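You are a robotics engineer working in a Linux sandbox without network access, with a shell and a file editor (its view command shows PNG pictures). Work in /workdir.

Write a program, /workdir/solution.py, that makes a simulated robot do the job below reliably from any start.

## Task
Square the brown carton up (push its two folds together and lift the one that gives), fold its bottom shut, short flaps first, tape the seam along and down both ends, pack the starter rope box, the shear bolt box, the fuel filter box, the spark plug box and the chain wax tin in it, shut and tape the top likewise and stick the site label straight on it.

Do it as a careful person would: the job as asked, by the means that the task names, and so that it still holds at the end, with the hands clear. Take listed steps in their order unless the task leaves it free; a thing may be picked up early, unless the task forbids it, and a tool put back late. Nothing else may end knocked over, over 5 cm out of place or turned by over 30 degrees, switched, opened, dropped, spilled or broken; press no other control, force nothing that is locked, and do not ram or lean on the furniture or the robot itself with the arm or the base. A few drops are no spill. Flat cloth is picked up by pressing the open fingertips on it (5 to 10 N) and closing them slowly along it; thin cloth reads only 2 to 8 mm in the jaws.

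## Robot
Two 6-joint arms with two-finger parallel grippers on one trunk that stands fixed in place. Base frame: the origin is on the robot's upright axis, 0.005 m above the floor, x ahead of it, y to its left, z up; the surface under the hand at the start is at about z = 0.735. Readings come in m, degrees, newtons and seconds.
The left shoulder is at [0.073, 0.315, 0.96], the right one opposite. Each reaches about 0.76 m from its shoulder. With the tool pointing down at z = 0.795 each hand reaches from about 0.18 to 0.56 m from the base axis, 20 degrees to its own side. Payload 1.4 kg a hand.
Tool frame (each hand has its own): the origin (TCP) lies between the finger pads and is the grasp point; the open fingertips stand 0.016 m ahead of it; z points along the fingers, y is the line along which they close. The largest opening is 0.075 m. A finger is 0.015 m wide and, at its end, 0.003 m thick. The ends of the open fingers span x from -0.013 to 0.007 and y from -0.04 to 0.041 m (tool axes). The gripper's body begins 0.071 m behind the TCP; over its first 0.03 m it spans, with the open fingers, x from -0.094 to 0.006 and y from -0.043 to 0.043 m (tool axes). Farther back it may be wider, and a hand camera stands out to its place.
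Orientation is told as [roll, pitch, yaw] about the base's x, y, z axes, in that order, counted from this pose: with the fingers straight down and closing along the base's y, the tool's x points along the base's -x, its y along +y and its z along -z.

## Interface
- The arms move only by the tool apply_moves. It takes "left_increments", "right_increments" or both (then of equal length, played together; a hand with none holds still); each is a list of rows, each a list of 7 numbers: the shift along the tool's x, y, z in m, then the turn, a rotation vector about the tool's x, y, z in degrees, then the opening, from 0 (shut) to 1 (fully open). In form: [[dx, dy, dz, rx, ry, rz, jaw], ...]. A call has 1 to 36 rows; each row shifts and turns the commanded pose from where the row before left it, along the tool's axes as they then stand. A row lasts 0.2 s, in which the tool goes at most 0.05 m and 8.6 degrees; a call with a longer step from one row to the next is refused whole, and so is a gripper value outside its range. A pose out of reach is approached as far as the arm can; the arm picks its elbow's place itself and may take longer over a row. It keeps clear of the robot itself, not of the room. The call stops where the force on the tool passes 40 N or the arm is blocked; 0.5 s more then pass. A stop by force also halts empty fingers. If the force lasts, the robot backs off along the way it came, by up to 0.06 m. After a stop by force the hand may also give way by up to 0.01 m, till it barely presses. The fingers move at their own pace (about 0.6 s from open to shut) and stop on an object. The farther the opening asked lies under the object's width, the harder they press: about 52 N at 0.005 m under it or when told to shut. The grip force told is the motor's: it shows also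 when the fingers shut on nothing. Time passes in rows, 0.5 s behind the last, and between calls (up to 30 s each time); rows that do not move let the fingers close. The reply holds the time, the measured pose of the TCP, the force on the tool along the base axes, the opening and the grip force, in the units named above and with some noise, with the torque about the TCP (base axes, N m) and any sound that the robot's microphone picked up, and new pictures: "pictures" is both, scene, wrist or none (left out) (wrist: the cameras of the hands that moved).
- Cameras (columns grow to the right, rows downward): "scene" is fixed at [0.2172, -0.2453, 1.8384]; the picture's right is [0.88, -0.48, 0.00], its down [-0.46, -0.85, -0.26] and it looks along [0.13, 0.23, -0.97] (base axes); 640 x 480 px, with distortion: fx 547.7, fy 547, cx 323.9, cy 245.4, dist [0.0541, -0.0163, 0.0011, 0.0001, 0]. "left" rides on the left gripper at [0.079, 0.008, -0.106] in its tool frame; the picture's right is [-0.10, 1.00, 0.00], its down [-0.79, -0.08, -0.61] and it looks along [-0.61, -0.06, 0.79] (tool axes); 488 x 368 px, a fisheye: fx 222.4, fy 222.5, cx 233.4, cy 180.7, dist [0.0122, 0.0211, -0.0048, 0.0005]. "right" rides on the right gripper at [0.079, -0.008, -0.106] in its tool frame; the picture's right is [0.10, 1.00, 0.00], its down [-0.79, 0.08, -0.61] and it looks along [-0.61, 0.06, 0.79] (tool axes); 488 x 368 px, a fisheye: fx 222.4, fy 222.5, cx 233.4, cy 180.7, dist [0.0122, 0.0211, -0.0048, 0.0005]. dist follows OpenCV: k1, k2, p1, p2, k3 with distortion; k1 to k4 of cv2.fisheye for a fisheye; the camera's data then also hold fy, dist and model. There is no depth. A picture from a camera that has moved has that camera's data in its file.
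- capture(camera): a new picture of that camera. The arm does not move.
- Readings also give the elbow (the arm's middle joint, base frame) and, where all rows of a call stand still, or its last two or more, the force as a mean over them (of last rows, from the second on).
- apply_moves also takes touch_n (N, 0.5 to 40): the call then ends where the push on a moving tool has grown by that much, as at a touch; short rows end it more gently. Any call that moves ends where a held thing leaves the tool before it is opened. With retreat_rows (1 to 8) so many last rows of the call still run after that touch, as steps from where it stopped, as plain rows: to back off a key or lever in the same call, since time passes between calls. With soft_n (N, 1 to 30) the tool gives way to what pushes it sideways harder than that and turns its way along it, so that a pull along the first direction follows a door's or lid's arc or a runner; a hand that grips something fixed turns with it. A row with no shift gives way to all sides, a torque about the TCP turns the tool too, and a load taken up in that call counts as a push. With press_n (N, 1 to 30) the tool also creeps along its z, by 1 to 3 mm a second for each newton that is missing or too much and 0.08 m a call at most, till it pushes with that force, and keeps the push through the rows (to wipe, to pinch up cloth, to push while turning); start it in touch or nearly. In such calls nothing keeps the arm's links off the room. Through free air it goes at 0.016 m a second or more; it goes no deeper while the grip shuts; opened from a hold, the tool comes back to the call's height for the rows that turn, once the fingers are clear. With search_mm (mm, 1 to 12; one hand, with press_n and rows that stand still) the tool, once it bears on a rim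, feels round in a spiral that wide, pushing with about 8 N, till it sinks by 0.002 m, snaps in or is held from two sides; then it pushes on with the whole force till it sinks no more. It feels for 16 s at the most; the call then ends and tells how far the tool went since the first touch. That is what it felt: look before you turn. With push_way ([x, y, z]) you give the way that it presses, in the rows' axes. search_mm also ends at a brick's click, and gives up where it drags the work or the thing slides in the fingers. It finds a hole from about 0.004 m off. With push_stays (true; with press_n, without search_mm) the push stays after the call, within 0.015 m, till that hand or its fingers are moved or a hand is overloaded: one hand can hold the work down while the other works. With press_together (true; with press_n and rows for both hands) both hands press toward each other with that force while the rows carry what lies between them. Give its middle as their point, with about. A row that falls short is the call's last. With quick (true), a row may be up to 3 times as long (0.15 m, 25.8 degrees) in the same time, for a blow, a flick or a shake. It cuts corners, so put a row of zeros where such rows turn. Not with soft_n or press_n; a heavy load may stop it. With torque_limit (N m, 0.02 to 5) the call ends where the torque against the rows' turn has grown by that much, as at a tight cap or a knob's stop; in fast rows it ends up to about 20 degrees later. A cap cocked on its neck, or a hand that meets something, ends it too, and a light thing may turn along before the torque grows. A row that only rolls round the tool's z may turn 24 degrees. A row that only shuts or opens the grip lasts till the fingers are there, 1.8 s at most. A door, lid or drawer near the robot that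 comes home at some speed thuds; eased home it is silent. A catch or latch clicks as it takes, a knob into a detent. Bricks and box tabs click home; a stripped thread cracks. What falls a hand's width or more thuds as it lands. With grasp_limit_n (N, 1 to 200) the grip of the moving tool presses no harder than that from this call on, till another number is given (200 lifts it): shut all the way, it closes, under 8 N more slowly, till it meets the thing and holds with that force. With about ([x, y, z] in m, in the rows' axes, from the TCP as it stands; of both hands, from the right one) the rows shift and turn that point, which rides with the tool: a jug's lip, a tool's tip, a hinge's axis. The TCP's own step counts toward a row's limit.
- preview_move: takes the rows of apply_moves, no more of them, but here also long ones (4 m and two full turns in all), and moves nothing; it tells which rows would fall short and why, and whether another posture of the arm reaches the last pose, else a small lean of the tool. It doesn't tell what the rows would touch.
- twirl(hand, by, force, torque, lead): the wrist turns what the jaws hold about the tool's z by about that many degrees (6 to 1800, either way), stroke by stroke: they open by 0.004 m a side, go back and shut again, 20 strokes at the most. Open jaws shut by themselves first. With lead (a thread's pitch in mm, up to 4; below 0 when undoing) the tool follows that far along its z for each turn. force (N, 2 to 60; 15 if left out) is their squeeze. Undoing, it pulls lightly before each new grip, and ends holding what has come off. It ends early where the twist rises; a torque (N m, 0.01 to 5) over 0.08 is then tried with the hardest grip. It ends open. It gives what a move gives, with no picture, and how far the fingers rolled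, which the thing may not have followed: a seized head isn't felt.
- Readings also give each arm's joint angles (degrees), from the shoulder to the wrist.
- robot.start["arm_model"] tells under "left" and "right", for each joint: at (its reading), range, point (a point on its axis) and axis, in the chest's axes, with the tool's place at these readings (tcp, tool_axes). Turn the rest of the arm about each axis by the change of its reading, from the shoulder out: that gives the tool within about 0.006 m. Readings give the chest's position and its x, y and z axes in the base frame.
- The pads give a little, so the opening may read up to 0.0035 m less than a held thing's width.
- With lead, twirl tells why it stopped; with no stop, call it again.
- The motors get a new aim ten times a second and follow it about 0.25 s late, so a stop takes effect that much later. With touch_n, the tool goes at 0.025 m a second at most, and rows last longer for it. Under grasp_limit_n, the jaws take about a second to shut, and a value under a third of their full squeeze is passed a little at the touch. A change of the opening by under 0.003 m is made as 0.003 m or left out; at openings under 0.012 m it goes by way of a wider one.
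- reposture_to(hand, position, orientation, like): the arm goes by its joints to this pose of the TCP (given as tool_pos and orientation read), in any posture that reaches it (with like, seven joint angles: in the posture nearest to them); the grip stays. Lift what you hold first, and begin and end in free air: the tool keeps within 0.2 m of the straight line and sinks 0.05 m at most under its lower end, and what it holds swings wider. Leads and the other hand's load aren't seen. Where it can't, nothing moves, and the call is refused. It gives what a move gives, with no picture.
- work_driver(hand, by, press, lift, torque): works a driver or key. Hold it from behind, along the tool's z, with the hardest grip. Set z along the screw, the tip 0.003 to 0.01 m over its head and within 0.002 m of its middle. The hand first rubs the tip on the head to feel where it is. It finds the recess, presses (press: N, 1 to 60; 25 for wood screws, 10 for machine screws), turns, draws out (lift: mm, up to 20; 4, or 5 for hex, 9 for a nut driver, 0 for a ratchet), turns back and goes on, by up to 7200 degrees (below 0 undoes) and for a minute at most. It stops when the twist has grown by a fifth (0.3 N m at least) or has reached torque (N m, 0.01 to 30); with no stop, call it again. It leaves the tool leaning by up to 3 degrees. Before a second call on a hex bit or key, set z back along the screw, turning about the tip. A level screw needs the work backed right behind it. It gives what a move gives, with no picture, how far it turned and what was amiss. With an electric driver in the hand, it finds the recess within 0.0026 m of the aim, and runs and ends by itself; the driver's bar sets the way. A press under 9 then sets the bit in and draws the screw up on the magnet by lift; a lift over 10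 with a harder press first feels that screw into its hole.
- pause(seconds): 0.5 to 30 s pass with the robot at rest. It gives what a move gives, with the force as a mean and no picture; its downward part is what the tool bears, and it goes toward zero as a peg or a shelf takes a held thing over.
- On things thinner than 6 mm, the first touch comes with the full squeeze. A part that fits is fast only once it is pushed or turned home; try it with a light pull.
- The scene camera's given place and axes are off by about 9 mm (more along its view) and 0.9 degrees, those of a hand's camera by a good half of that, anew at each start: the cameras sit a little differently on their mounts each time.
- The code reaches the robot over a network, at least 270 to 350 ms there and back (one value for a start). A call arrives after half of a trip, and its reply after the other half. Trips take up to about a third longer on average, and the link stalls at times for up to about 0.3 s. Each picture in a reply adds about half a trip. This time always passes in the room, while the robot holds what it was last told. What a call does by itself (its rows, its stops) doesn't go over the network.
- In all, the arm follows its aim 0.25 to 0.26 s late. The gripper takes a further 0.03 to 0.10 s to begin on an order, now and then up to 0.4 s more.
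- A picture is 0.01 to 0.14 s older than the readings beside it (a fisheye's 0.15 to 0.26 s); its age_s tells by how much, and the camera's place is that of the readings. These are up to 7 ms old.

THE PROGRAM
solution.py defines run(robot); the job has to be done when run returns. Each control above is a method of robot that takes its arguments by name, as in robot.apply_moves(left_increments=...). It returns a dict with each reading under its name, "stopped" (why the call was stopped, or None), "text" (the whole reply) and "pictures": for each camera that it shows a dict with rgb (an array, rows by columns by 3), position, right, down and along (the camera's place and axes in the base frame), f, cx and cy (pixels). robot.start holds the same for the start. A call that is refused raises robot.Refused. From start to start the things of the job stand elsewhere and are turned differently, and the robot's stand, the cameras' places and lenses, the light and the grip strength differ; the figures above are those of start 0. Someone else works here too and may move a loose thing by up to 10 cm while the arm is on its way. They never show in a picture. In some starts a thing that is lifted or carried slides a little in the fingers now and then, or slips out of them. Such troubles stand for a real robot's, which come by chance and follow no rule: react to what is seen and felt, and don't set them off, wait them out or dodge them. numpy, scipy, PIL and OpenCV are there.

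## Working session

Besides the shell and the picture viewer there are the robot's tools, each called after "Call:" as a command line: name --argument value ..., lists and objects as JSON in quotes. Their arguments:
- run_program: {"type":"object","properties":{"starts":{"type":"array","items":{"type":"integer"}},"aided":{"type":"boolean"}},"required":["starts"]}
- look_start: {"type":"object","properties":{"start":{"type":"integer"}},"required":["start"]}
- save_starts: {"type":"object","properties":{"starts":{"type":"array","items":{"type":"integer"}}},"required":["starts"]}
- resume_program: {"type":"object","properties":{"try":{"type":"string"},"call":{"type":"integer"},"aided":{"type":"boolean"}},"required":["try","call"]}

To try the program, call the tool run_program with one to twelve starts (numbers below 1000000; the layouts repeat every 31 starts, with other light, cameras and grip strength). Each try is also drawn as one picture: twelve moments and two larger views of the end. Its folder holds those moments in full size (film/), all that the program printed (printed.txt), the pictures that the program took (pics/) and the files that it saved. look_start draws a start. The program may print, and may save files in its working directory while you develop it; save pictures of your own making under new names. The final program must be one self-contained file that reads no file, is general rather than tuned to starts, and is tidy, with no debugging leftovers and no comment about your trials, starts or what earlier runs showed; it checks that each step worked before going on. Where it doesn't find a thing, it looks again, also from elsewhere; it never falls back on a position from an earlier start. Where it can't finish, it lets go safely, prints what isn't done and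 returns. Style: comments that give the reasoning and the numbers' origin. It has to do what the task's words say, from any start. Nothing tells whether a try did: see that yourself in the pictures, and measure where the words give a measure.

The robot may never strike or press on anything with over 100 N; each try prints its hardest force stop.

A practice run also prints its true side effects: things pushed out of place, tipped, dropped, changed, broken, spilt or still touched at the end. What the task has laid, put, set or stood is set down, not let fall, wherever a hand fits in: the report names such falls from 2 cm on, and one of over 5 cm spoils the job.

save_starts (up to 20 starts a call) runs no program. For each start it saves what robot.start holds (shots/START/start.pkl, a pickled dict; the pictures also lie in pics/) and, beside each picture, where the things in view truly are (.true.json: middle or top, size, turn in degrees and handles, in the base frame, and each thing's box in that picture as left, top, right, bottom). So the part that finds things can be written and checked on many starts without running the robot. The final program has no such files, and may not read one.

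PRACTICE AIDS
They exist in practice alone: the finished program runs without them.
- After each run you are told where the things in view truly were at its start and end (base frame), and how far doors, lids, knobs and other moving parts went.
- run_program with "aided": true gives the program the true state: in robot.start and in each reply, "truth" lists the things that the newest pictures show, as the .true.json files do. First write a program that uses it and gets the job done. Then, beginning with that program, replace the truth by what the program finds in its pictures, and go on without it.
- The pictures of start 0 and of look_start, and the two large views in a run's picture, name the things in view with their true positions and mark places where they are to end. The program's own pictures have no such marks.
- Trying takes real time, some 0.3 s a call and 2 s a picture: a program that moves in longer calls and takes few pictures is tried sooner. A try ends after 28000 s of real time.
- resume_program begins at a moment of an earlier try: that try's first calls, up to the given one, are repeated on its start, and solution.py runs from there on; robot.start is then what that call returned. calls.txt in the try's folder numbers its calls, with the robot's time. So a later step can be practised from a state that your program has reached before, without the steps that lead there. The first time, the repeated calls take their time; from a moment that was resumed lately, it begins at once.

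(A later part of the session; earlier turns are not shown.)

```bash
cd /workdir && cat src/c_*.py src/d_*.py src/e_*.py
```

```text
# ---------------------------------------------------------------- the cameras and their calibration

def camera_pose(picture):
    pose = shift(*picture["position"])
    axes = np.column_stack([picture["right"], picture["down"], picture["along"]])
    pose[:3, :3] = Rotation.from_matrix(axes).as_matrix()
    return pose


class View:
    """A picture from a hand's fisheye camera, with the state of both arms when it was taken."""

    def __init__(self, picture, arm, arms):
        self.rgb = np.ascontiguousarray(picture["rgb"], np.uint8)
        self.focal = np.array([picture["f"], picture["fy"]])
        self.centre = np.array([picture["cx"], picture["cy"]])
        self.lens = np.r_[picture["dist"][::-1], 1]
        self.arm = arm
        self.states = {each: (each.joints - each.zero_error, each.gap) for each in arms}
        self.loads = {each: each.load for each in arms}
        self.maps = {}
        self.place()

    def joints(self, arm):
        return self.states[arm][0] + arm.zero_error

    def place(self):
        self.pose = self.arm.links(self.joints(self.arm))[-1] @ self.arm.mount
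        self.inverse = inv(self.pose)

    def project(self, points):
        return self.pixels(apply(self.inverse, points))

    def pixels(self, points):
        """Where points of the camera's frame show."""
        angle = np.minimum(np.arctan2(norm(points[..., :2]), points[..., 2]), 1.6)
        radius = angle * np.polyval(self.lens, angle ** 2)
        return unit(points[..., :2]) * radius[..., None] * self.focal + self.centre

    def rays(self, pixels):
        flat = (pixels - self.centre) / self.focal
        angles = np.linspace(0, 1.6, 400)
        angle = np.interp(norm(flat), angles * np.polyval(self.lens, angles ** 2), angles)[..., None]
        return np.concatenate([unit(flat) * np.sin(angle), np.cos(angle)], -1)


def features(view, sisters):
    """SIFT features as rays and descriptors. What stays dark in all pictures of one camera is its
    own gripper or the lens's rim, and is left out."""
    usual = np.percentile([other.rgb[..., 1] for other in sisters], 85, axis=0)
    free = cv2.erode(np.uint8(usual > 0.6 * np.median(usual)), np.ones((9, 9)))
    sift = cv2.SIFT_create(1500, contrastThreshold=0.015)
    points, marks = sift.detectAndCompute(cv2.cvtColor(view.rgb, cv2.COLOR_RGB2GRAY), free)
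    # OpenCV's doubling of the picture moves its key points by a quarter of a pixel.
    return (view.rays(np.array([point.pt for point in points]) - 0.25),
            np.sqrt(marks / marks.sum(1, keepdims=True)))


def matches(one, two, pose_one, pose_two):
    """Index pairs of features that look alike and agree with one motion of the camera."""
    alike = one[1] @ two[1].T
    i, j = np.arange(len(alike)), alike.argmax(1)
    best, mutual = alike[i, j], alike.argmax(0)[j] == i
    alike[i, j] = 0
    a, b = one[0] @ pose_one[:3, :3].T, two[0][j] @ pose_two[:3, :3].T
    roughly = np.abs(np.cross(a, b) @ unit(pose_two[:3, 3] - pose_one[:3, 3])) < 0.25
    keep = mutual & (1 - best < 0.7 * (1 - alike.max(1))) & roughly & ((a * b).sum(1) > 0.5)
    if keep.sum() < 15:
        return np.zeros((0, 2), int)
    a, b = one[0][keep], two[0][j[keep]]
    _, agree = cv2.findEssentialMat(a[:, :2] / a[:, 2:], b[:, :2] / b[:, 2:], np.eye(3),
                                    cv2.RANSAC, 0.99, 0.008)
    return np.c_[i, j][keep][(agree[:, 0] > 0) & (agree.sum() >= 12)]


def sightings(views):
    """For each sighting of a point seen three times or more: its view, its point and its ray."""
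    found = [features(view, [v for v in views if v.arm is view.arm]) for view in views]
    poses = [view.pose for view in views]
    first = np.cumsum([0] + [len(rays) for rays, _ in found])
    pairs = np.vstack([matches(found[a], found[b], poses[a], poses[b]) + first[[a, b]]
                       for a, b in itertools.combinations(range(len(views)), 2)])
    graph = coo_matrix((np.ones(len(pairs)), pairs.T), shape=(first[-1], first[-1]))
    point = connected_components(graph, directed=False)[1]
    keep = np.bincount(point)[point] >= 3
    return (np.repeat(np.arange(len(views)), np.diff(first))[keep],
            np.unique(point[keep], return_inverse=True)[1],
            np.vstack([rays for rays, _ in found])[keep])


def gather(shape, index, values):
    total = np.zeros(shape + values.shape[1:])
    np.add.at(total, index, values)
    return total


def calibrate(views, arms):
    """Find each arm's joint zeros and its camera's true seat by bundle adjustment on the room.

    Every camera pose is free, but tied to the pose that the corrected arm would give it; the two
    shoulders thus fix the frame. Returns the points that fit within a pixel or so.
    """
    seen, point, ray = sightings(views)
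    count, points = len(views), point.max() + 1

    def shoulder_error(arm, own):
        """However far its zeros are off, a hand is only millimetres out in the usual posture."""
        usual = np.array([0, 15, 90, 75, 90, 0])
        return own[12:] + (arm.links(usual) - arm.links(usual + own[:6]))[-1, :3, 3]

    def expected(view, errors):
        arm, own = view.arm, errors.reshape(2, 15)[arms.index(view.arm)]
        return (shift(*shoulder_error(arm, own)) @ arm.links(view.joints(arm) + own[:6])[-1]
                @ arm.mount @ nudge(own[6:12]))

    # How far zeros, seats and tools are said to be off, and what the play leaves unexplained.
    doubt = np.tile([0.4] * 3 + [3] * 3 + [0.004] * 3 + [0.35] * 3 + [0.003] * 3, 2)
    slack = np.tile([0.0006] * 3 + [0.11] * 3, count)
    errors = np.zeros(30)
    poses = np.array([view.pose for view in views])
    effect = np.vstack([np.transpose([change_of(pose, expected(view, e * 1e-4)) / 1e-4
                                      for e in np.eye(30)]) for view, pose in zip(views, poses)])
    tie = np.hstack([np.eye(6 * count), -effect]) / slack[:, None]
    where = gather((points,), point, (poses[seen] @ np.c_[ray, np.ones(len(ray))][..., None])[:, :3, 0])
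    where /= np.bincount(point)[:, None]
    for sweep in range(36):
        axes = poses[seen, :3, :3]
        local = ((where[point] - poses[seen, :3, 3])[:, None] @ axes)[:, 0]
        toward = unit(local)
        miss = (toward - ray)[..., None]
        # Sightings count less the more they miss, on a scale that shrinks to under a pixel.
        scale = max(0.003, 0.1 * 0.8 ** sweep)
        weight = (1 / (1 + (norm(toward - ray) / scale) ** 2) / max(0.002, scale / 3) ** 2)[:, None, None]
        across = (np.eye(3) - toward[:, :, None] * toward[:, None]) / norm(local)[:, None, None]
        by_point = across @ axes.mT
        by_pose = np.dstack([-across, np.radians(np.cross(np.eye(3), toward[:, None]))])
        # The points are eliminated from the normal equations, at first damped by their distance.
        distance = norm(where - poses[:, :3, 3].mean(0))
        loose = inv(gather((points,), point, weight * by_point.mT @ by_point)
                    + np.eye(3) / ((0.15 if sweep < 15 else 10) * distance[:, None, None]) ** 2)
        pull = gather((points,), point, weight * by_point.mT @ miss)
        shared = gather((count, points), (seen, point), weight * by_pose.mT @ by_point)
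        passed, shared = (m.swapaxes(1, 2).reshape(6 * count, -1) for m in (shared @ loose, shared))
        normal = block_diag(*gather((count,), seen, weight * by_pose.mT @ by_pose)) - passed @ shared.T
        slope = gather((count,), seen, weight * by_pose.mT @ miss).ravel() - passed @ pull.ravel()
        apart = np.ravel([change_of(expected(view, errors), pose) for view, pose in zip(views, poses)])
        step = -np.linalg.solve(block_diag(normal, np.diag(doubt ** -2)) + tie.T @ tie,
                                np.r_[slope, errors / doubt ** 2] + tie.T @ (apart / slack))
        step *= sweep > 2  # the points find their rough distance first
        errors += step[-30:]
        poses = poses @ [nudge(change) for change in step[:-30].reshape(count, 6)]
        stride = -(loose @ (pull + (step[:-30] @ shared).reshape(points, 3, 1)))[..., 0]
        where += unit(stride) * np.minimum(norm(stride), 0.4 * distance)[:, None]
    for arm, own in zip(arms, errors.reshape(2, 15)):
        arm.zero_error = arm.zero_error + own[:6]
        arm.mount = arm.mount @ nudge(own[6:12])
        arm.shoulder = shift(*shoulder_error(arm, own)) @ arm.shoulder
        arm.aim = arm.aim._replace(pose=arm.pose)
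    for view in views:
        view.place()
    fitting = norm(toward - ray) < 0.006
    if fitting.mean() < 0.6:
        raise Failed("the cameras could not be calibrated")
    return where[np.bincount(point, fitting) >= 3]


# Joint angles, alike for both arms, from which the cameras see the whole table from 0.3 m up.
# They differ enough in every joint to tell the joints' zero errors apart.
SURVEY = [[18, 10, 80, 70, 120, 23], [1, 8, 118, 65, 134, 23], [-43, 22, 64, 68, 92, -7],
          [-61, 20, 101, 70, 44, 6], [-36, -9, 137, 36, 45, 42], [3, 32, 88, 72, 44, 4],
          [17, -19, 130, 12, 81, -46], [51, -36, 126, 51, 100, -46], [-15, 15, 90, 73, 50, -92]]


# ---------------------------------------------------------------- shapes (measured in pictures)

def prism(outline, low, high):
    """The four-cornered faces of an upright prism over a convex outline."""
    count = len(outline)
    rings = [np.c_[outline, np.full(count, z)] for z in (low, high)]
    faces = [[rings[0][i - 1], rings[0][i], rings[1][i], rings[1][i - 1]] for i in range(count)]
    faces += [ring[[i, i + 1, -i - 2, -i - 1]] for ring in rings for i in range(count // 2 - 1)]
    return np.array(faces)


def rectangle(x0, x1, y0, y1):
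    return np.array([[x0, y0], [x1, y0], [x1, y1], [x0, y1]])


def circle(x, y, radius, count=12):
    angles = np.arange(count) * 360 / count
    return np.c_[x + radius * cos(angles), y + radius * sin(angles)]


def sheet(x0, x1, y0, y1, z=0.0):
    return np.c_[rectangle(x0, x1, y0, y1), np.full(4, z)][None]


def block(x0, x1, y0, y1, z0, z1, pose=np.eye(4)):
    """An obstacle: the pose of its middle and its half sizes."""
    low, high = np.array([x0, y0, z0]), np.array([x1, y1, z1])
    return pose @ shift(*(low + high) / 2), (high - low) / 2


def balls_along(a, b, radius, spacing=None):
    count = int(norm(np.subtract(b, a)) / (spacing or radius)) + 2
    return np.c_[np.linspace(a, b, count), np.full(count, radius)]


def balls_round(faces, spacing=0.02):
    """Small balls along the faces' edges."""
    balls = [balls_along(face[i - 1], face[i], 0.001, spacing) for face in faces for i in range(4)]
    return np.unique(np.vstack(balls).round(4), axis=0)


CUBE = prism(rectangle(-1, 1, -1, 1), -1, 1)


def balls_on(blocks):
    return balls_round(np.vstack([apply(pose, CUBE[:4] * half) for pose, half in blocks]), 0.03)


def moved(pose, balls):
    """Balls (x, y, z, radius) carried by one pose or by each of an array of poses."""
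    centres = balls[:, :3] @ pose[..., :3, :3].mT + pose[..., None, :3, 3]
    return np.concatenate([centres, np.broadcast_to(balls[:, 3:], centres[..., :1].shape)], -1)


def distance_to(blocks, balls):
    """The least gap between any of the blocks and each set of balls."""
    least = np.ones(balls.shape[:-2])
    for pose, half in blocks:
        out = np.abs((balls[..., :3] - pose[:3, 3]) @ pose[:3, :3]) - half
        gaps = norm(np.maximum(out, 0)) + np.minimum(out.max(-1), 0) - balls[..., 3]
        least = np.minimum(least, gaps.min(-1))
    return least


# A finger is a wedge: its sections' height over the tip, extent along -x, and thickness.
FINGER = np.vstack([sheet(-width, 0.006, 0, thick, TIP - height) for height, width, thick in [
    (0, 0.009, 0.003), (0.01, 0.016, 0.004), (0.02, 0.025, 0.006), (0.03, 0.035, 0.009),
    (0.042, 0.047, 0.015), (0.055, 0.062, 0.022), (0.07, 0.088, 0.032)]])
PALM = prism(circle(-0.044, 0, 0.052), TIP - 0.1, TIP - 0.07)
FINGER_BALLS = balls_round(FINGER, 0.025)
PALM_BALLS = np.vstack([
    balls_round(PALM[:12], 0.03),
    balls_along([-0.044, 0, -0.08], -WRIST_TO_TCP, 0.033),  # motors
    balls_along([-0.01, 0, -0.125], [0.07, 0, -0.125], 0.012),  # the camera's stalk
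    [[0.086, 0, -0.115, 0.026]]])  # the camera
# The robot's beam, mast and shoulders, with the distance that it keeps from them.
CHEST = [block(-0.15, 0.17, -0.43, 0.43, 0.03, 0.115), block(-0.12, 0.1, -0.07, 0.07, -0.7, 1),
         block(0, 0.13, 0.24, 0.36, 0, 0.28), block(0, 0.13, -0.36, -0.24, 0, 0.28)]


def body_balls(frames):
    """Balls that outline palm, wrist and forearm."""
    return np.concatenate([
        moved(frames[..., 6, :, :], PALM_BALLS),
        moved(frames[..., 3, :, :], balls_along([0, 0, 0], WRIST_LINK * Z, 0.042)),
        moved(frames[..., 2, :, :], balls_along([-0.04, 0, 0], FOREARM * Z, 0.042))], -2)


def arm_balls(frames, gap, load=Load()):
    """The same with the fingers and what they hold."""
    finger = FINGER_BALLS + [0, gap / 2, 0, 0]
    front = np.vstack([finger, finger * [1, -1, 1, 1], load.balls])
    return np.concatenate([moved(frames[..., 6, :, :], front), body_balls(frames)], -2)


def arm_blocks(frames, gap, load):
    """An arm as an obstacle for the other one."""
    half = gap / 2
    in_tool = [block(-0.035, 0.006, -half - 0.009, half + 0.009, -0.014, TIP),
               block(-0.065, 0.006, -half - 0.025, half + 0.025, -0.054, -0.014),
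               block(-0.096, 0.008, -0.052, 0.052, -0.084, -0.05),
               block(-0.077, -0.011, -0.033, 0.033, -0.2, -0.084),
               block(-0.01, 0.11, -0.025, 0.025, -0.14, -0.09), *load.blocks]
    return ([(frames[6] @ pose, size) for pose, size in in_tool]
            + [block(-0.04, 0.04, -0.04, 0.04, -0.03, length + 0.03, frames[k])
               for k, length in ((2, FOREARM), (3, WRIST_LINK))])


# The carton: the walls' lengths between their hinges (on the inner faces) and their height, the
# flaps' depth, and the card. Short flaps are hinged one card lower, so that they lie underneath.
LONG, SHORT, HEIGHT, FLAP, CARD = 0.22, 0.15, 0.101, 0.075, 0.004
AJAR = 4.5  # flat, its walls meet at 2 degrees; pictures tell that angle to about 2 degrees


def carton_walls(corner=90.0):
    """Each wall's frame (x along it, y inward, z along the tube) and length, about the middle.
    In order: at -y, +x, +y and -x. corner is the angle at the fold between the last and first."""
    half = LONG / 2 * X, SHORT / 2 * np.array([cos(corner), sin(corner), 0])
    return [(placed(*-half[1], 0), LONG), (placed(*half[0], corner), SHORT),
            (placed(*half[1], 180), LONG), (placed(*-half[0], 180 + corner), SHORT)]


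def carton_panels(corner, flaps):
    """Frame, length and depth (along z) of the walls, the four flaps at +z and those at -z."""
    panels = []
    for k, (wall, length) in enumerate(carton_walls(corner)):
        rim = HEIGHT / 2 - CARD * (k % 2)
        panels += [(wall @ shift(z=-rim), length + CARD, 2 * rim)]
        panels += [(wall @ turn(Y, 180 * end) @ shift(z=rim) @ turn(X, -flaps[k + 4 * end]),
                    length - 0.006, FLAP) for end in (0, 1)]
    return panels


def carton_faces(corner, flaps):
    return np.array([apply(pose, [[-length / 2, y, 0], [length / 2, y, 0],
                                  [length / 2, y, depth], [-length / 2, y, depth]])
                     for pose, length, depth in carton_panels(corner, flaps) for y in (0, -CARD)])


def resting(pose, tilt, faces):
    """The frame of a tilted shape that rests on the table at a pose."""
    return pose @ shift(z=-apply(tilt, faces)[..., 2].min()) @ tilt


# The things to pack: colour and size. The tin is round.
GOODS = {"starter rope box": ("blue", (0.08, 0.054, 0.024)),
         "shear bolt box": ("red", (0.07, 0.048, 0.03)),
         "fuel filter box": ("green", (0.078, 0.04, 0.038)),
         "spark plug box": ("yellow", (0.088, 0.026, 0.026)),
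         "chain wax tin": ("orange", (0.054, 0.054, 0.035))}

# The tape gun as it lies on its side plate: x from the handle to the roller, z up from its middle.
GUN_HALF = 0.029
HANDLE_Y = -0.0176
ROLLER, ROLLER_RADIUS = np.array([0.142, -0.051, 0]), 0.012
HANDLE_SECTION = np.array([[0.008, -0.015], [0.011, -0.012], [0.011, 0.012], [0.008, 0.015]])  # one half
GUN_HANDLE = np.roll(prism(np.r_[HANDLE_SECTION, -HANDLE_SECTION] + [HANDLE_Y, 0], -0.1515, -0.022), 1, -1)
GUN_ROLL = prism(circle(0.039, 0.0075, 0.055, 16), -0.025, 0.024)
GUN_BOXES = [(-0.1535, -0.02, HANDLE_Y - 0.011, HANDLE_Y + 0.011, -GUN_HALF, GUN_HALF),
             (-0.016, 0.094, -0.048, 0.0625, -GUN_HALF, GUN_HALF),
             (0.094, 0.154, -0.063, -0.01, -GUN_HALF, GUN_HALF)]

# The label about its middle, x along it and away from the robot, and the feeder under it.
LABEL_HALF = np.array([0.057, 0.038])
LABEL_SHEET = sheet(-LABEL_HALF[0], LABEL_HALF[0], -LABEL_HALF[1], LABEL_HALF[1])
FEEDER_HEIGHT = 0.0755
FEEDER_BOXES = [(-0.033, 0.085, -0.06, 0.06, -FEEDER_HEIGHT, 0), (-0.057, 0, -0.045, 0.045, -0.015, 0)]

# The table's top about its middle; the leaflet, which leans back, about the middle of its foot.
TABLE_HALF = np.array([0.35, 0.65])
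TABLE_TOP = sheet(-TABLE_HALF[0], TABLE_HALF[0], -TABLE_HALF[1], TABLE_HALF[1], -0.003)
LEAFLET_SHEET = apply(turn(Y, -62), sheet(0, 0.3, -0.21, 0.21))
LEAFLET_BOXES = [(0.035 * k, 0.2, -0.21, 0.21, 0, 0.067 * (k + 1)) for k in range(4)]


# ---------------------------------------------------------------- finding things in pictures

# Colours with the table taken as neutral grey of brightness 1: the hue and how far it may be off,
# the least and greatest saturation, and the least brightness.
COLOURS = {"card": (31, 7, 0.25, 0.6, 0.35), "tape": (29, 9, 0.55, 1, 0.35),
           "blue": (220, 20, 0.22, 1, 0.6), "red": (0, 11, 0.28, 1, 0.5),
           "green": (124, 30, 0.22, 1, 0.4), "yellow": (47, 8, 0.36, 1, 0.6),
           "orange": (20, 7, 0.36, 1, 0.6), "gun": (14, 24, 0.45, 1, 0.45),
           "white": (0, 360, -1, 0.16, 1.3), "table": (0, 360, -1, 0.09, 0.62)}


def ramp(value, width):
    return np.clip(value / width, -1, 1)


def sample(image, pixels):
    """An image's values at pixels of any shape; zero outside."""
    grid = np.float32(pixels).reshape(len(pixels), -1, 2)
    values = cv2.remap(image, grid, None, cv2.INTER_LINEAR)
    return values.reshape(pixels.shape[:-1] + image.shape[2:])


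def rims(faces, count=6):
    """Points round each face, close enough together for a fisheye's bent lines."""
    shares = (np.arange(count) / count)[:, None]
    points = faces[:, :, None] + (np.roll(faces, -1, 1) - faces)[:, :, None] * shares
    return points.reshape(len(faces), 4 * count, 3)


def silhouette(view, faces):
    mask = np.zeros(view.rgb.shape[:2], np.uint8)
    points = apply(view.inverse, rims(faces))
    for outline in view.pixels(points[points[..., 2].max(1) > 0]):
        cv2.fillPoly(mask, [np.int32(outline * 16)], 1, shift=4)
    return mask


def unhidden(view):
    """1 where a picture shows the room, 0 where it shows the robot, a load or the lens's rim."""
    rows, columns = view.rgb.shape[:2]
    hidden = np.uint8(norm(np.dstack(np.meshgrid(range(columns), range(rows))) - view.centre)
                      > 1.08 * view.focal[0])
    for arm, (_, gap) in view.states.items():
        frames = arm.links(view.joints(arm))
        wedge = np.array([[a[i - 1], a[i], b[i], b[i - 1]] for a, b in zip(FINGER, FINGER[1:])
                          for i in range(4)]) + gap / 2 * Y
        hidden |= silhouette(view, apply(frames[-1], np.vstack([wedge, wedge * [1, -1, 1], PALM])))
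        balls = moved(view.inverse, body_balls(frames))
        for ball in balls[(balls[:, 3] > 0.01) & (balls[:, 2] > balls[:, 3])]:
            size = view.focal[0] * np.arcsin(ball[3] / norm(ball[:3]))
            cv2.circle(hidden, np.int32(view.pixels(ball[:3])).tolist(), int(size), 1, -1)
    for arm, load in view.loads.items():
        for pose, half in load.blocks:
            hidden |= silhouette(view, apply(arm.links(view.joints(arm))[-1] @ pose, CUBE * half))
    return 1 - cv2.dilate(hidden, np.ones((9, 9)))


def balance(views):
    """Learn the table's colour in one camera: the bluish grey among all that is seen at its height."""
    ground = np.mgrid[0.3:0.62:0.01, -0.45:0.45:0.01, 0:1].reshape(3, -1).T
    shown = np.vstack([sample(view.rgb * unhidden(view)[..., None], view.project(ground))
                       for view in views]).astype(float)
    shown = shown[shown.min(1) > 50]
    warmth = (shown[:, 0] - shown[:, 2]) / shown.sum(1)
    low, high = np.percentile(warmth, [8, 40])
    return np.median(shown[(warmth > low) & (warmth < high)], axis=0)


def prepare(view):
    if not view.maps:
        view.maps["hsv"] = cv2.cvtColor(np.float32(view.rgb / view.arm.grey), cv2.COLOR_RGB2HSV)
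        view.maps["unhidden"] = unhidden(view)


def evidence(view, colour):
    """For each pixel: 1 if it has the colour, -1 if not, 0 if that can't be told."""
    prepare(view)
    if colour not in view.maps:
        hue, saturation, value = np.moveaxis(view.maps["hsv"], -1, 0)
        middle, off, least, most, bright = COLOURS[colour]
        found = np.min([ramp(off - np.abs(wrap(hue - middle)), 3), ramp(value - bright, 0.15),
                        ramp(saturation - least, 0.1)], axis=0)
        pale = ramp(most + 0.04 * (most == 1) - saturation, 0.04)
        # What is too deep a brown for card may be tape on it as well as the roll beside it.
        found = np.minimum(found, np.maximum(pale, 0) if colour == "card" else pale)
        # Closing wipes out print and slits.
        found = cv2.morphologyEx(np.float32(found), cv2.MORPH_CLOSE, np.ones((5, 5)))
        view.maps[colour] = found * view.maps["unhidden"]
    return view.maps[colour]


def coloured(views, colour, faces, but=CUBE[:0]):
    """Whether some faces show a colour, from -1 to 1, where some others would not cover them."""
    said = np.concatenate([evidence(view, colour)[silhouette(view, faces) > silhouette(view, but)]
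                           for view in views])
    return said.sum() / (np.abs(said).sum() + 30)


CELL = 0.005
GROUND = np.dstack(np.mgrid[0.05:0.95:CELL, -0.85:0.85:CELL])


def from_above(views, colour, height):
    """What the views say of a colour on a level plane; only what lies in it shows alike in all."""
    plane = np.dstack([GROUND, np.full(GROUND.shape[:2], height)])
    said = np.array([sample(evidence(view, colour), view.project(plane))
                     / norm(plane - view.pose[:3, 3]) ** 2 for view in views])
    return np.float32(said.sum(0) / (np.abs(said).sum(0) + 0.3))


def likely_places(plan, faces, yaws):
    """(score, x, y, yaw) for each yaw, best first: where the faces, seen from above, lie on the
    colour and have none of it round them."""
    reach = int(norm(faces[..., :2]).max() / CELL) + 4
    places = []
    for yaw in yaws:
        inside = np.zeros((2 * reach + 1,) * 2, np.float32)
        for face in apply(turn(Z, yaw), faces):
            cv2.fillPoly(inside, [np.int32((face[:, 1::-1] / CELL + reach) * 16)], 1, shift=4)
        around = cv2.dilate(inside, np.ones((7, 7))) - inside
        score = cv2.filter2D(plan, -1, inside / inside.sum() - around / around.sum(),
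                             borderType=cv2.BORDER_CONSTANT) / 2
        places.append((score.max(), *GROUND.reshape(-1, 2)[score.argmax()], yaw))
    return sorted(places, reverse=True)


def outline_misses(view, colour, faces, reach, in_sight):
    """Along a model's outline: which of its rim points show, their outward normals and lengths in
    the picture, and how far out (in pixels; nan if nowhere near) the colour ends there."""
    ends = view.project(rims(faces, 12))
    middles = ends[:, 1::2].reshape(-1, 2)
    along = (np.roll(ends[:, ::2], -1, 1) - ends[:, ::2]).reshape(-1, 2)
    normals = unit(along[:, ::-1] * [1, -1])
    mask = np.float32(cv2.morphologyEx(silhouette(view, faces), cv2.MORPH_CLOSE, np.ones((9, 9))))
    sides = sample(mask, middles - 1.5 * normals) - sample(mask, middles + 1.5 * normals)
    shows = np.flatnonzero((np.abs(sides) > 0.6) & (sample(in_sight, middles) > 0))
    if not len(shows):
        return shows, np.zeros((0, 2)), np.zeros(0), np.zeros(0)
    normals = normals[shows] * np.sign(sides[shows, None])
    steps = np.arange(-reach - 3, reach + 3.1, 0.5)
    profile = sample(evidence(view, colour), middles[shows, None] + steps[:, None] * normals[:, None])
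    runs = cv2.blur(profile, (5, 1))
    inner, outer = runs[:, 3:-9], -runs[:, 9:-3]
    edge = (inner + outer) * (np.minimum(inner, outer) > 0.25)
    best = (edge * (1 - 0.25 * (steps[6:-6] / max(reach, 8)) ** 2)).argmax(1)
    misses = np.where(edge.max(1) > 0, steps[6:-6][best], np.nan)
    return shows, normals, np.minimum(norm(along[shows]), 25), misses


Fit = namedtuple("Fit", "values match shown doubt")
# How far from the outline, in pixels, the edges are sought in each round of a fit.
FROM_AFAR = (30, 25, 20, 14, 10, 7, 5, 4, 3, 3)


def unscreened(view, point, blocks):
    """1 where a picture shows neither the robot nor one of the blocks that are nearer than a point."""
    prepare(view)
    mask, eye = view.maps["unhidden"], view.pose[:3, 3]
    for pose, half in blocks:
        if norm(pose[:3, 3] - eye) < norm(point - eye):
            mask = mask & ~silhouette(view, apply(pose, CUBE * half))
    return mask


def fit(views, model, values, doubt, reaches=FROM_AFAR[3:], screens=()):
    """Adjust a model's values until its outlines lie on the colours' edges in all the views.

    model(values) gives {colour: faces}. match is the share of the outline that lies within two
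    pixels of an edge, shown the outline's length in pixels, doubt what is left of the first doubt.
    """
    first, doubt = np.array(values, float), np.array(doubt, float)
    values = first.copy()
    middle = np.vstack(list(model(values).values())).mean((0, 1))
    sights = [unscreened(view, middle, screens) for view in views]
    for reach in reaches:
        parts = model(values)
        varied = [model(values + change) for change in np.diag(doubt * 1e-3)]
        normal, slope = np.eye(len(values)), (first - values) / doubt
        matched = shown = 0.0
        for colour, faces in parts.items():
            points = np.array([rims(each[colour], 12)[:, 1::2].reshape(-1, 3)
                               for each in [parts] + varied])
            for view, in_sight in zip(views, sights):
                shows, normals, lengths, misses = outline_misses(view, colour, faces, max(reach, 6), in_sight)
                pixels = view.project(points[:, shows])
                effect = ((pixels[1:] - pixels[0]) * normals).sum(-1) / 1e-3
                # About every 20 pixels of outline count as one measurement good to a pixel; close
                # by, where a pixel is under 1.5 mm, that is the unit instead.
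                size = np.maximum(0.0015 * view.focal[0] / norm(points[0, shows] - view.pose[:3, 3]), 1)
                lengths = lengths / size
                weights = np.nan_to_num(lengths / 20 / (size ** 2 + (2.5 * misses / reach) ** 2))
                normal += effect * weights @ effect.T
                slope += effect @ (weights * np.nan_to_num(misses))
                matched += lengths[np.abs(misses) <= 2 * size].sum()
                shown += lengths.sum()
        values += np.linalg.solve(normal, slope) * doubt
    return Fit(values, matched / max(shown, 1), shown, np.sqrt(np.diag(inv(normal))) * doubt)
```

```bash
cd /workdir && cat src/f_*.py
```

```text
# ---------------------------------------------------------------- the things on the table

class Thing:
    """A rigid thing that lies on the table: how it looks, the room it takes, and where it is."""

    def __init__(self, name, colour, faces, boxes, yaws, height=0.0, weight=0.0, centre=(0, 0, 0)):
        self.name, self.colour, self.faces, self.boxes = name, colour, faces, boxes
        self.yaws = yaws  # the ways it may lie
        self.height = height  # of its frame over the table
        self.weight, self.centre = weight, centre
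        self.pose = None  # while it is not found yet, in a hand or packed
        self.home = None  # where it was first taken from
        self.arm = None  # the one on its side of the table
        self.neighbours = []

    def blocks(self):
        return [] if self.pose is None else [block(*box, self.pose) for box in self.boxes]

    def blocks_at_home(self):
        return [] if self.home is None else [block(*box, self.home) for box in self.boxes]

    def screens(self):
        """The blocks of the other things that are high enough to hide a part of this one."""
        blocks = [each for other in self.neighbours for each in Thing.blocks(other)]
        return [(pose, half) for pose, half in blocks if pose[2, 3] + half[2] > 0.02]

    def facing(self, tool):
        return self.pose

    def as_load(self, tool, pose=None):
        """What a tool will carry that grasps the thing where it lies, or holds it at a pose."""
        seat = inv(tool) @ (self.facing(tool) if pose is None else pose)
        blocks = [block(*box, seat) for box in self.boxes]
        return Load(self, self.weight, apply(seat, self.centre), seat, blocks, balls_on(blocks))

    def fit_at(self, views, x, y, yaw):
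        def model(v):
            return {self.colour: apply(placed(v[0], v[1], self.height, v[2]), self.faces)}
        return fit(views, model, [x, y, yaw], [0.02, 0.02, 12 if len(self.yaws) > 1 else 1e-3],
                   screens=self.screens())

    def take(self, values):
        self.pose = placed(*values[:2], self.height, values[2])

    def accept(self, found):
        """Take a fit's values if it is good; less will do if it only confirms what was believed."""
        stayed = self.pose is not None and norm(found.values[:2] - self.pose[:2, 3]) < 0.012
        good = found.match > (0.4 if stayed else 0.55) and found.shown > 100
        if good:
            self.take(found.values)
        return good

    def refit(self, views):
        """Correct the pose by views in which the thing should be about where it was."""
        return self.accept(self.fit_at(views, *self.pose[:2, 3], yaw_of(self.pose)))

    def fits_on(self, views, free):
        level = self.height + self.faces[..., 2].mean()
        plan = np.where(free, from_above(views, self.colour, level), -1)
        return [self.fit_at(views, x, y, yaw)
                for score, x, y, yaw in likely_places(plan, self.faces, self.yaws)[:6] if score > 0.15]

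    def best_fit(self, views, free):
        """Look for the thing where it was and on all the free cells of the ground plan."""
        fits = self.fits_on(views, free)
        if self.pose is not None:
            fits.append(self.fit_at(views, *self.pose[:2, 3], yaw_of(self.pose)))
        return max(fits, key=lambda found: found.match, default=Fit(np.zeros(3), 0, 0, None))


class Gun(Thing):
    width, grip = 0.022, 200  # of its handle; as hard as the jaws can

    def __init__(self):
        super().__init__("tape gun", "gun", np.vstack([GUN_HANDLE, GUN_ROLL]), GUN_BOXES,
                         range(-110, 71, 10), GUN_HALF, 4.3, (0.015, -0.005, 0))

    @staticmethod
    def grasp(pitch=34):
        """Across the handle, just behind the roll. More pitch would put the camera on the handle."""
        return hand([-0.04 - 0.0012 * max(25 - pitch, 0), HANDLE_Y, -0.015], 0, pitch)

    def grasps(self):
        for pitch in (34, 28, 20, 10, 0):
            yield (34 - pitch) / 3000, [Aim(shift(z=height) @ self.pose @ self.grasp(pitch), 0.05)
                                        for height in (0.08, 0)]


class Good(Thing):
    """One of the things to pack; its frame is in the middle of its foot."""

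    grip = 12  # newtons; a light box is spoilt by a hard grip

    def __init__(self, name, colour, size):
        self.size = length, width, height = size
        self.width, self.round = width, length == width
        box = (-length / 2, length / 2, -width / 2, width / 2, 0, height)
        outline = circle(0, 0, length / 2) if self.round else rectangle(*box[:4])
        super().__init__(name, colour, prism(outline, 0, height), [box],
                         [0] if self.round else range(0, 180, 30), 0.0, 0.7, height / 2 * Z)

    def facing(self, tool):
        """Of its poses that look alike, the one whose y is nearest to the tool's."""
        off = wrap(yaw_of(tool @ turn(Z, 90)) - 90 - yaw_of(self.pose))
        return self.pose @ turn(Z, off if self.round else 180 * (abs(off) > 90))

    def grasp(self, pitch=-3, lean=0):
        """Across its width, half way down. Held off its middle, it would swivel between the pads."""
        return hand([0.012 * sin(pitch), 0, self.size[2] / 2 + 0.002], 0, pitch, lean)

    def grasps(self):
        outward = np.degrees(np.arctan2(*(self.pose - self.arm.shoulder)[1::-1, 3]))
        yaws = outward + np.arange(-75, 76, 25) if self.round else yaw_of(self.pose) + np.array([0, 180])
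        for yaw, pitch, lean in itertools.product(yaws, (-5, -2, 1, 5, 12, 24, 36, 48, -12),
                                                  (0, -8, 8, -16, 16)):
            pose = placed(*self.pose[:3, 3], yaw) @ self.grasp(pitch, lean)
            yield (abs(pitch) / 6000 + abs(lean) / 2000 + abs(wrap(yaw - outward)) / 1e5,
                   [Aim(shift(z=height) @ pose, min(self.width + 0.022, OPENING)) for height in (0.06, 0.03, 0)])


class Carton(Thing):
    """The carton, with its frame on the table under its middle. It changes shape: corner is the
    angle between its walls, flaps how far each is folded in, and tilt how it rests."""

    name, colour, yaws, height, pose = "carton", "card", range(-135, -40, 5), 0.0, None

    def __init__(self):
        self.corner, self.flaps, self.tilt = 2.0, np.zeros(8), turn(X, 90)
        self.taped = False  # whether the flaps at +z are

    def at(self, pose):
        """A likeness of the carton at another pose."""
        other = copy.copy(self)
        other.pose, other.flaps = pose, self.flaps.copy()
        return other

    def become(self, other):
        vars(self).update(vars(other))

    def shut(self):
        """Its likeness with the upper flaps taped down."""
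        other = self.at(self.pose)
        other.corner, other.flaps[:4], other.taped = 90.0, 90, True
        return other

    def tipped(self, goal):
        """Its likeness after a quarter turn away from the robot. When it then stands, its ends are
        renamed so that +z is up."""
        other = self.at(goal)
        other.tilt = (turn(Y, 90) @ inv(ahead(self.pose)) @ self.pose @ self.tilt).round()
        if other.tilt[2, 2] < 0:
            other.tilt, other.flaps = other.tilt @ turn(Y, 180), np.roll(self.flaps, 4)
            other.corner, other.taped = 180 - self.corner, False
        if other.tilt[2, 2] > 0:
            other.pose, other.tilt = goal @ other.tilt, np.eye(4)
        other.yaws = yaw_of(other.pose) + np.arange(-40, 41, 8)
        return other

    @property
    def stands(self):
        return self.tilt[2, 2] > 0.5

    def holds(self, pose):
        return (np.abs(inv(self.pose) @ pose)[:2, 3] < [LONG / 2, SHORT / 2]).all()

    def shape(self, corner, flaps):
        faces = apply(self.tilt, carton_faces(corner, flaps))
        return faces - faces[..., 2].min() * Z

    @property
    def faces(self):
        return self.shape(self.corner, self.flaps)

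    @property
    def boxes(self):
        return [np.c_[self.faces.min((0, 1)), self.faces.max((0, 1))].ravel()]

    @property
    def body(self):
        """The frame in its middle."""
        return resting(self.pose, self.tilt, carton_faces(self.corner, self.flaps))

    @property
    def top(self):
        """The frame between the hinges of the standing carton's upper long flaps."""
        return self.body @ shift(z=HEIGHT / 2)

    def blocks(self):
        if self.pose is None:
            return []
        return [block(-length / 2, length / 2, -CARD, 0, 0, depth, self.body @ pose)
                for pose, length, depth in carton_panels(self.corner, self.flaps)]

    def fit_at(self, views, x, y, yaw):
        def model(v):
            return {"card": apply(placed(v[0], v[1], 0, v[2]),
                                  self.shape(v[3], np.r_[v[4:], self.flaps[4:]]))}
        return fit(views, model, [x, y, yaw, self.corner, *self.flaps[:4]],
                   [0.03, 0.03, 10, 10 if self.flaps.max() < 80 else 0.5, *np.where(self.taped, 0.01, 2 + self.flaps[:4] / 10)], FROM_AFAR,
                   self.screens())

    def take(self, values):
        super().take(values)
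        self.corner, self.flaps[:4] = values[3] if values[3] > AJAR else 2.0, values[4:]
        self.yaws = values[2] + np.arange(-80, 81, 8)

    def fits_on(self, views, free):
        """Until it is tipped up, it may have opened by any angle."""
        believed, fits = self.corner, []
        opening = self.pose is not None and np.allclose(self.tilt, turn(X, 90))
        for self.corner in (2, 25, 55, 85) if opening else [believed]:
            fits += super().fits_on(views, free)
            fits += [self.fit_at(views, *self.pose[:2, 3], yaw_of(self.pose))] if opening else []
        self.corner = believed
        return fits
```

```bash
cd /workdir && cat src/g_*.py
```

```text
# ---------------------------------------------------------------- looking and finding ways

AMPLE = 0.015  # more clearance than this is no better: a hand gets within about 5 mm of its aim
Choice = namedtuple("Choice", "score room option")


def clearance(arm, path, blocks):
    frames = arm.links(arm.joints_for(np.array([aim.pose for aim in path]))[0])
    return distance_to(blocks, arm_balls(frames, arm.gap, arm.load)).min()


def room(arm, path, blocks, load=None):
    """The least clearance along a path of aims; a degree from a joint's stop counts as 1.5 mm.
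    Only the fingers and what they hold may touch the table."""
    q, margin = arm.joints_for(np.array([aim.pose for aim in path]))
    if margin.min() < 0:
        return -1.0
    frames = arm.links(q)
    gap = max(arm.gap if aim.gap is None else aim.gap for aim in path)
    spare = min(0.0015 * margin.min(), (body_balls(frames) @ [0, 0, 1, -1]).min() + 0.005,
                distance_to(blocks, arm_balls(frames, gap, load or arm.load)).min())
    # For a push the hand is sent farther than it gets, and the robot refuses that near its chest.
    sent = [at + GIVE * arm.torques(links, apply(aim.pose, aim.at), aim.force)
            for at, links, aim in zip(q, frames, path) if spare > 0 and norm(aim.force) > 6]
    return min(spare, distance_to(CHEST, body_balls(arm.links(sent))).min()) if sent else spare


def rate(options, room_for):
    """Of (cost, option) pairs, the one with the most room beyond its cost."""
    chosen = Choice(-1.0, -1.0, None)
    for cost, option in sorted(options, key=lambda pair: pair[0]):
        if AMPLE - cost <= chosen.score:
            break
        spare = min(room_for(option), AMPLE)
        if spare > 0 and spare - cost > chosen.score:
            chosen = Choice(spare - cost, spare, option)
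    return chosen


def needed(option, what):
    if option is None:
        raise Failed(f"there is no room to {what}")
    return option


def choose(options, room_for, what):
    return needed(rate(options, room_for).option, what)


def best_path(arm, options, blocks, load=None):
    return rate(options, lambda path: room(arm, path, blocks, load)).option


def best_room(arm, options, blocks, load=None):
    return rate(options, lambda path: room(arm, path, blocks, load)).room


def choose_path(arm, options, blocks, what):
    return needed(best_path(arm, options, blocks), what)


def swept_by(arm, path, load=None):
    return [each for aim in path for each in
            arm_blocks(arm.links(arm.joints_for(aim.pose)[0]), aim.gap or 0, load or arm.load)]


def carried(change, path):
    """A path that has gone along with a thing's change of pose."""
    return [aim._replace(pose=change @ aim.pose, force=change[:3, :3] @ aim.force) for aim in path]


class Bench(Rig):
    """The robot at its table, with all that lies on it."""

    def __init__(self, robot):
        super().__init__(robot)
        self.table = None
        self.leaflet = Thing("leaflet", "white", LEAFLET_SHEET, LEAFLET_BOXES, range(-30, 31, 10))
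        self.carton = Carton()
        self.gun = Gun()
        self.label = Thing("label", "white", LABEL_SHEET, FEEDER_BOXES, range(-60, 61, 10),
                           FEEDER_HEIGHT)
        self.goods = [Good(name, *looks) for name, looks in GOODS.items()]
        self.things = [self.leaflet, self.carton, self.gun, self.label, *self.goods]
        self.loose = [*self.goods, self.gun]
        for thing in self.things:  # the leaflet stands behind them all
            thing.neighbours = [other for other in self.things[1:] if other is not thing]
        self.dice = np.random.default_rng(0)

    def obstacles(self, *but):
        return CHEST + [each for thing in self.things if thing not in but for each in thing.blocks()]

    def fixtures(self):
        """What has to stay where it is."""
        return self.obstacles(self.carton, *self.loose)

    def other(self, arm):
        return self.arms[arm is self.left]

    def other_arm(self, arm, aim=None):
        """The other arm as obstacles: where it is, or at an aim."""
        return swept_by(self.other(arm), [aim or self.other(arm).aim])

    def on_table(self, points):
        """How far points are inside the table's rim."""
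        inside = np.asarray(points)[..., :2] - self.table[:2, 3]
        return (TABLE_HALF - np.abs(inside @ self.table[:2, :2])).min(-1)

    def route(self, arm, goal, blocks, berth=0.03):
        """Joint angles that lead to an aim round the blocks: the shortest way through poses
        scattered above the straight one, of which only as many legs are checked as need be."""
        gap = max(arm.gap, goal.gap or 0)
        ends = np.array([arm.aim.pose, goal.pose])
        q = arm.joints_for(ends)[0]
        near = q[0] + (q[1] - q[0]) * self.dice.uniform(-0.1, 1.1, (300, 1)) + self.dice.normal(0, 12, (300, 6))
        near[:, 1:3] -= self.dice.uniform(0, 30, (300, 2))  # shoulder and elbow raise the hand
        nodes, margin = arm.joints_for(np.vstack([*(shift(z=z) @ ends for z in (0.04, 0.08, 0.14, 0.2)),
                                                  arm.links(near)[:, -1]]))
        nodes = np.vstack([q, nodes[margin > 6]])

        def clearance(joints):
            return distance_to([*blocks, block(-2, 2, -2, 2, -1, 0)], arm_balls(arm.links(joints), gap, arm.load))

        # A swing gives things a wide berth, except near its ends where they are closer.
        spare = clearance(q)

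        def clear(joints):
            least = np.minimum(spare - 0.003 + berth / 60 * norm(joints[:, None] - q), berth).min(1)
            return clearance(joints) >= least

        nodes = nodes[clear(nodes)]
        cost, checked = norm((nodes[:, None] - nodes) * SWEEP) + 10, set()
        while len(checked) < 300:
            before, chain = dijkstra(cost, indices=0, return_predecessors=True)[1], [1]
            while chain[0] > 0:
                chain.insert(0, before[chain[0]])
            if chain[0] < 0:
                break
            legs = [leg for leg in zip(chain, chain[1:]) if leg not in checked]
            if not legs:
                return nodes[chain[1:]]
            a, b = legs[0]
            checked.add((a, b))
            if not clear(np.linspace(nodes[a], nodes[b], int(cost[a, b] / 4))).all():
                cost[a, b] = cost[b, a] = np.inf
        if berth > 0.01:
            return self.route(arm, goal, blocks, berth / 2)
        raise Failed(f"the {arm.name} arm finds no free way")

    def travel(self, goals):
        """Take arms through free air to their aims: together if they stay apart, else in turn."""
        for arm, goal in goals.items():
            if goal.gap is not None:
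                arm.aim = arm.aim._replace(gap=goal.gap)
        if len(goals) == 2:
            ways = eased({arm: self.route(arm, goals[arm], self.obstacles()) for arm in goals})
            left, right = (arm.links(ways[arm]) for arm in self.arms)
            if all(distance_to(arm_blocks(a, OPENING, self.left.load),
                               arm_balls(b, OPENING, self.right.load)) > 0.03
                   for a, b in zip(left, right)):
                self.swing(ways)
                return
        for arm in sorted(goals, key=lambda arm: -room(arm, [goals[arm]], self.other_arm(arm))):
            self.swing(eased({arm: self.route(arm, goals[arm], self.obstacles() + self.other_arm(arm))}))

    def withdraw(self):
        """Take hands that touch something back into free air."""
        for arm in self.arms:
            if not arm.load.blocks and arm.gap > arm.aim.gap + 0.0015:  # they are shut on a flap
                self.move({arm: [Aim(arm.pose, 0.03)]}, rest=2)
            ways = [((back + up) / 100, [Aim(shift(z=up) @ arm.pose @ shift(z=-back) @ turn(Y, -pitch))])
                    for back, up, pitch in ((0, 0, 0), (0, 0.06, 0), (0.06, 0, 0), (0.05, 0.04, 0),
                                            (0.05, 0.1, 10), (0.05, 0.15, 20))]
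            path = (best_path(arm, ways, self.obstacles() + self.other_arm(arm))
                    or best_path(arm, ways[1:], CHEST) or ways[0][1])
            with contextlib.suppress(Failed):  # then it stays as far as it has got
                self.move({arm: path}, speed=0.06)

    def free_arms(self):
        return [arm for arm in self.arms if not arm.load.blocks]

    def viewpoint(self, arm, point, distance, blocks, aside=0.0):
        """A pose from which a hand's camera, on its own side of a point, looks down at it."""
        way = np.degrees(np.arctan2(*(point - arm.shoulder[:3, 3])[1::-1])) - arm.side * (15 + aside)
        options = []
        for yaw, pitch, further in itertools.product(range(-40, 41, 20), (-10, 5, 20, 35, 50),
                                                     (1, 0.8, 1.2, 1.5)):
            # The middle of what the fingers leave of the picture is 20 degrees off their line.
            pose = (hand(point, way + yaw, pitch) @ turn(Y, -20) @ shift(z=-distance * further)
                    @ turn(Y, 20) @ shift(*FINGERTIP - arm.mount[:3, 3]))
            options.append(((abs(yaw) + abs(pitch - 25)) / 4000 + abs(further - 1) / 50, Aim(pose)))
        return rate(options, lambda aim: room(arm, [aim], blocks) - 0.015).option

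    def views_of(self, point, arms, distance=0.36, aside=0.0):
        goals = {}
        for arm in arms:
            # An arm that stays, or whose pose is chosen already, is in the way of this one.
            beside = self.other_arm(arm, *goals.values()) if goals or len(arms) == 1 else []
            goals[arm] = self.viewpoint(arm, point, distance, self.obstacles() + beside, aside) or arm.aim
        self.travel(goals)
        return self.look(arms)

    def approach(self, paths, watched=False):
        """Bring hands to the start of their paths. An idle arm that is in the way or is to watch
        goes first, if it can to where it sees the carton."""
        for arm, path in paths.items():
            idle, swept = self.other(arm), swept_by(arm, path)
            if idle not in paths and (watched or clearance(idle, [idle.aim], swept) < 0.05):
                blocks = self.obstacles() + self.other_arm(idle) + [(at, half + 0.05) for at, half in swept]
                aims = (self.viewpoint(idle, point, 0.36, blocks, 15)
                        for point in np.linspace(self.carton.body[:3, 3], [0.5, 0.45 * idle.side, 0], 4))
                self.travel({idle: next(filter(None, aims), idle.aim)})
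        self.travel({arm: path[0] for arm, path in paths.items()})

    def free_for(self, thing):
        """The cells of the ground plan on which to look for a thing: the gun and the leaflet have
        the colours of several others."""
        cells = np.dstack([GROUND, np.zeros(GROUND.shape) + 0.01])[:, :, None]
        alike = [each for other in (self.gun, self.leaflet) if other is not thing
                 for each in other.blocks()]
        return (self.on_table(GROUND) > -0.03) & (distance_to(alike, cells) > 0)

    def seen_in(self, thing, views):
        """Whether the views show a thing, where it was or elsewhere; its pose is then set."""
        return (thing.pose is not None and thing.refit(views)
                or thing.accept(thing.best_fit(views, self.free_for(thing))))

    def find(self, thing, views=()):
        """Locate a thing in the views at hand; failing that, look at it, and then all round."""
        if views and self.seen_in(thing, views):
            return
        self.withdraw()
        arms = self.free_arms()
        if thing.pose is not None:
            middle = apply(thing.pose, thing.faces.mean((0, 1)))
            nearest = min(arms, key=lambda arm: norm(arm.shoulder[:3, 3] - middle))
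            for distance, aside in ((0.38, 0), (0.45, -25)):
                views = self.views_of(middle, arms if thing is self.carton else [nearest], distance, aside)
                if self.seen_in(thing, views):
                    return
        views = []
        for arm in arms:
            for x, y in ((0.45, 0.05), (0.6, 0.3), (0.55, 0.55), (0.35, 0.45)):
                views += self.views_of(np.array([x, y * arm.side, 0]), [arm], 0.4, -15)
        if not self.seen_in(thing, views):
            raise Failed(f"the {thing.name} is nowhere to be seen")

    def reach_for(self, thing, plan):
        """Bring hands to the start of the paths that plan() gives, and return these paths as they
        have to run for where the thing is seen from there: it may have been moved meanwhile."""
        for _ in range(4):
            paths, before = plan(), thing.pose
            self.approach(paths, thing is self.carton)
            views = self.look(self.arms if thing is self.carton else list(paths))
            if not thing.refit(views):
                self.find(thing, views)
            elif (np.abs(change_of(before, thing.pose)) < [0.012] * 3 + [6] * 3).all():
                return {arm: carried(thing.pose @ inv(before), path) for arm, path in paths.items()}
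            if norm(change_of(before, thing.pose)[:3]) > 0.03:
                break
        raise Failed(f"the {thing.name} is not where the hands expect it")

    def reach_for_carton(self, options, what, arms=None):
        """The same at the carton, for each hand by the best of its options(arm)."""
        return self.reach_for(self.carton, lambda: {
            arm: choose_path(arm, options(arm), self.obstacles(self.carton), what) for arm in arms or self.arms})

    def carton_became(self, after):
        """Find the carton, and tell whether it looks more as it should after some work than before."""
        carton, before = self.carton, self.carton.at(self.carton.pose)
        carton.become(after)
        views = self.views_of(carton.body[:3, 3], self.free_arms())
        new, old = (state.best_fit(views, self.free_for(carton)).match for state in (after, before))
        LOG('  became', new, old)
        if new < old - 0.02:
            carton.become(before)
        self.find(carton, views)
        return new >= old - 0.02

    def survey(self):
        """Look all round, calibrate arms and cameras, and find the table and all that is on it."""
        views = []
        for q in SURVEY:
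            self.swing(eased({arm: [q] for arm in self.arms}), gap=0)
            views += self.look()
        points = calibrate(views, self.arms)
        for arm in self.arms:
            arm.grey = balance([view for view in views if view.arm is arm])
        _, x, y, yaw = likely_places(from_above(views, "table", 0), TABLE_TOP, range(-24, 25, 3))[0]
        top = fit(views, lambda v: {"table": apply(nudge(v), TABLE_TOP)}, [x, y, 0, 0, 0, yaw],
                  [0.05, 0.05, 0.01, 1, 1, 3], FROM_AFAR)
        if top.match < 0.4:
            raise Failed("the table's rim is not to be seen")
        self.table = placed(*top.values[:2], 0, top.values[5])
        for arm in self.arms:
            arm.shoulder = self.table @ inv(nudge(top.values)) @ arm.shoulder
            arm.aim = arm.aim._replace(pose=arm.pose)
        for view in views:
            view.place()
        # Nothing on the table but the leaflet is higher than the feeder.
        high = points[(self.on_table(points) > 0) & (np.abs(points[:, 2] - 0.18) < 0.09)]
        self.leaflet.pose = placed(*np.median(high, axis=0)[:2], 0, yaw) @ shift(-0.09, -0.02)
        for _ in range(3):
            self.leaflet.take(self.leaflet.fit_at(views, *self.leaflet.pose[:2, 3],
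                                                  yaw_of(self.leaflet.pose)).values)
        for thing in [thing for thing in self.things[1:] if not self.seen_in(thing, views)]:
            self.find(thing)
        for thing in self.loose:
            thing.arm = self.left if (inv(self.table) @ thing.pose)[1, 3] > 0 else self.right
        self.gun.arm = self.right
```

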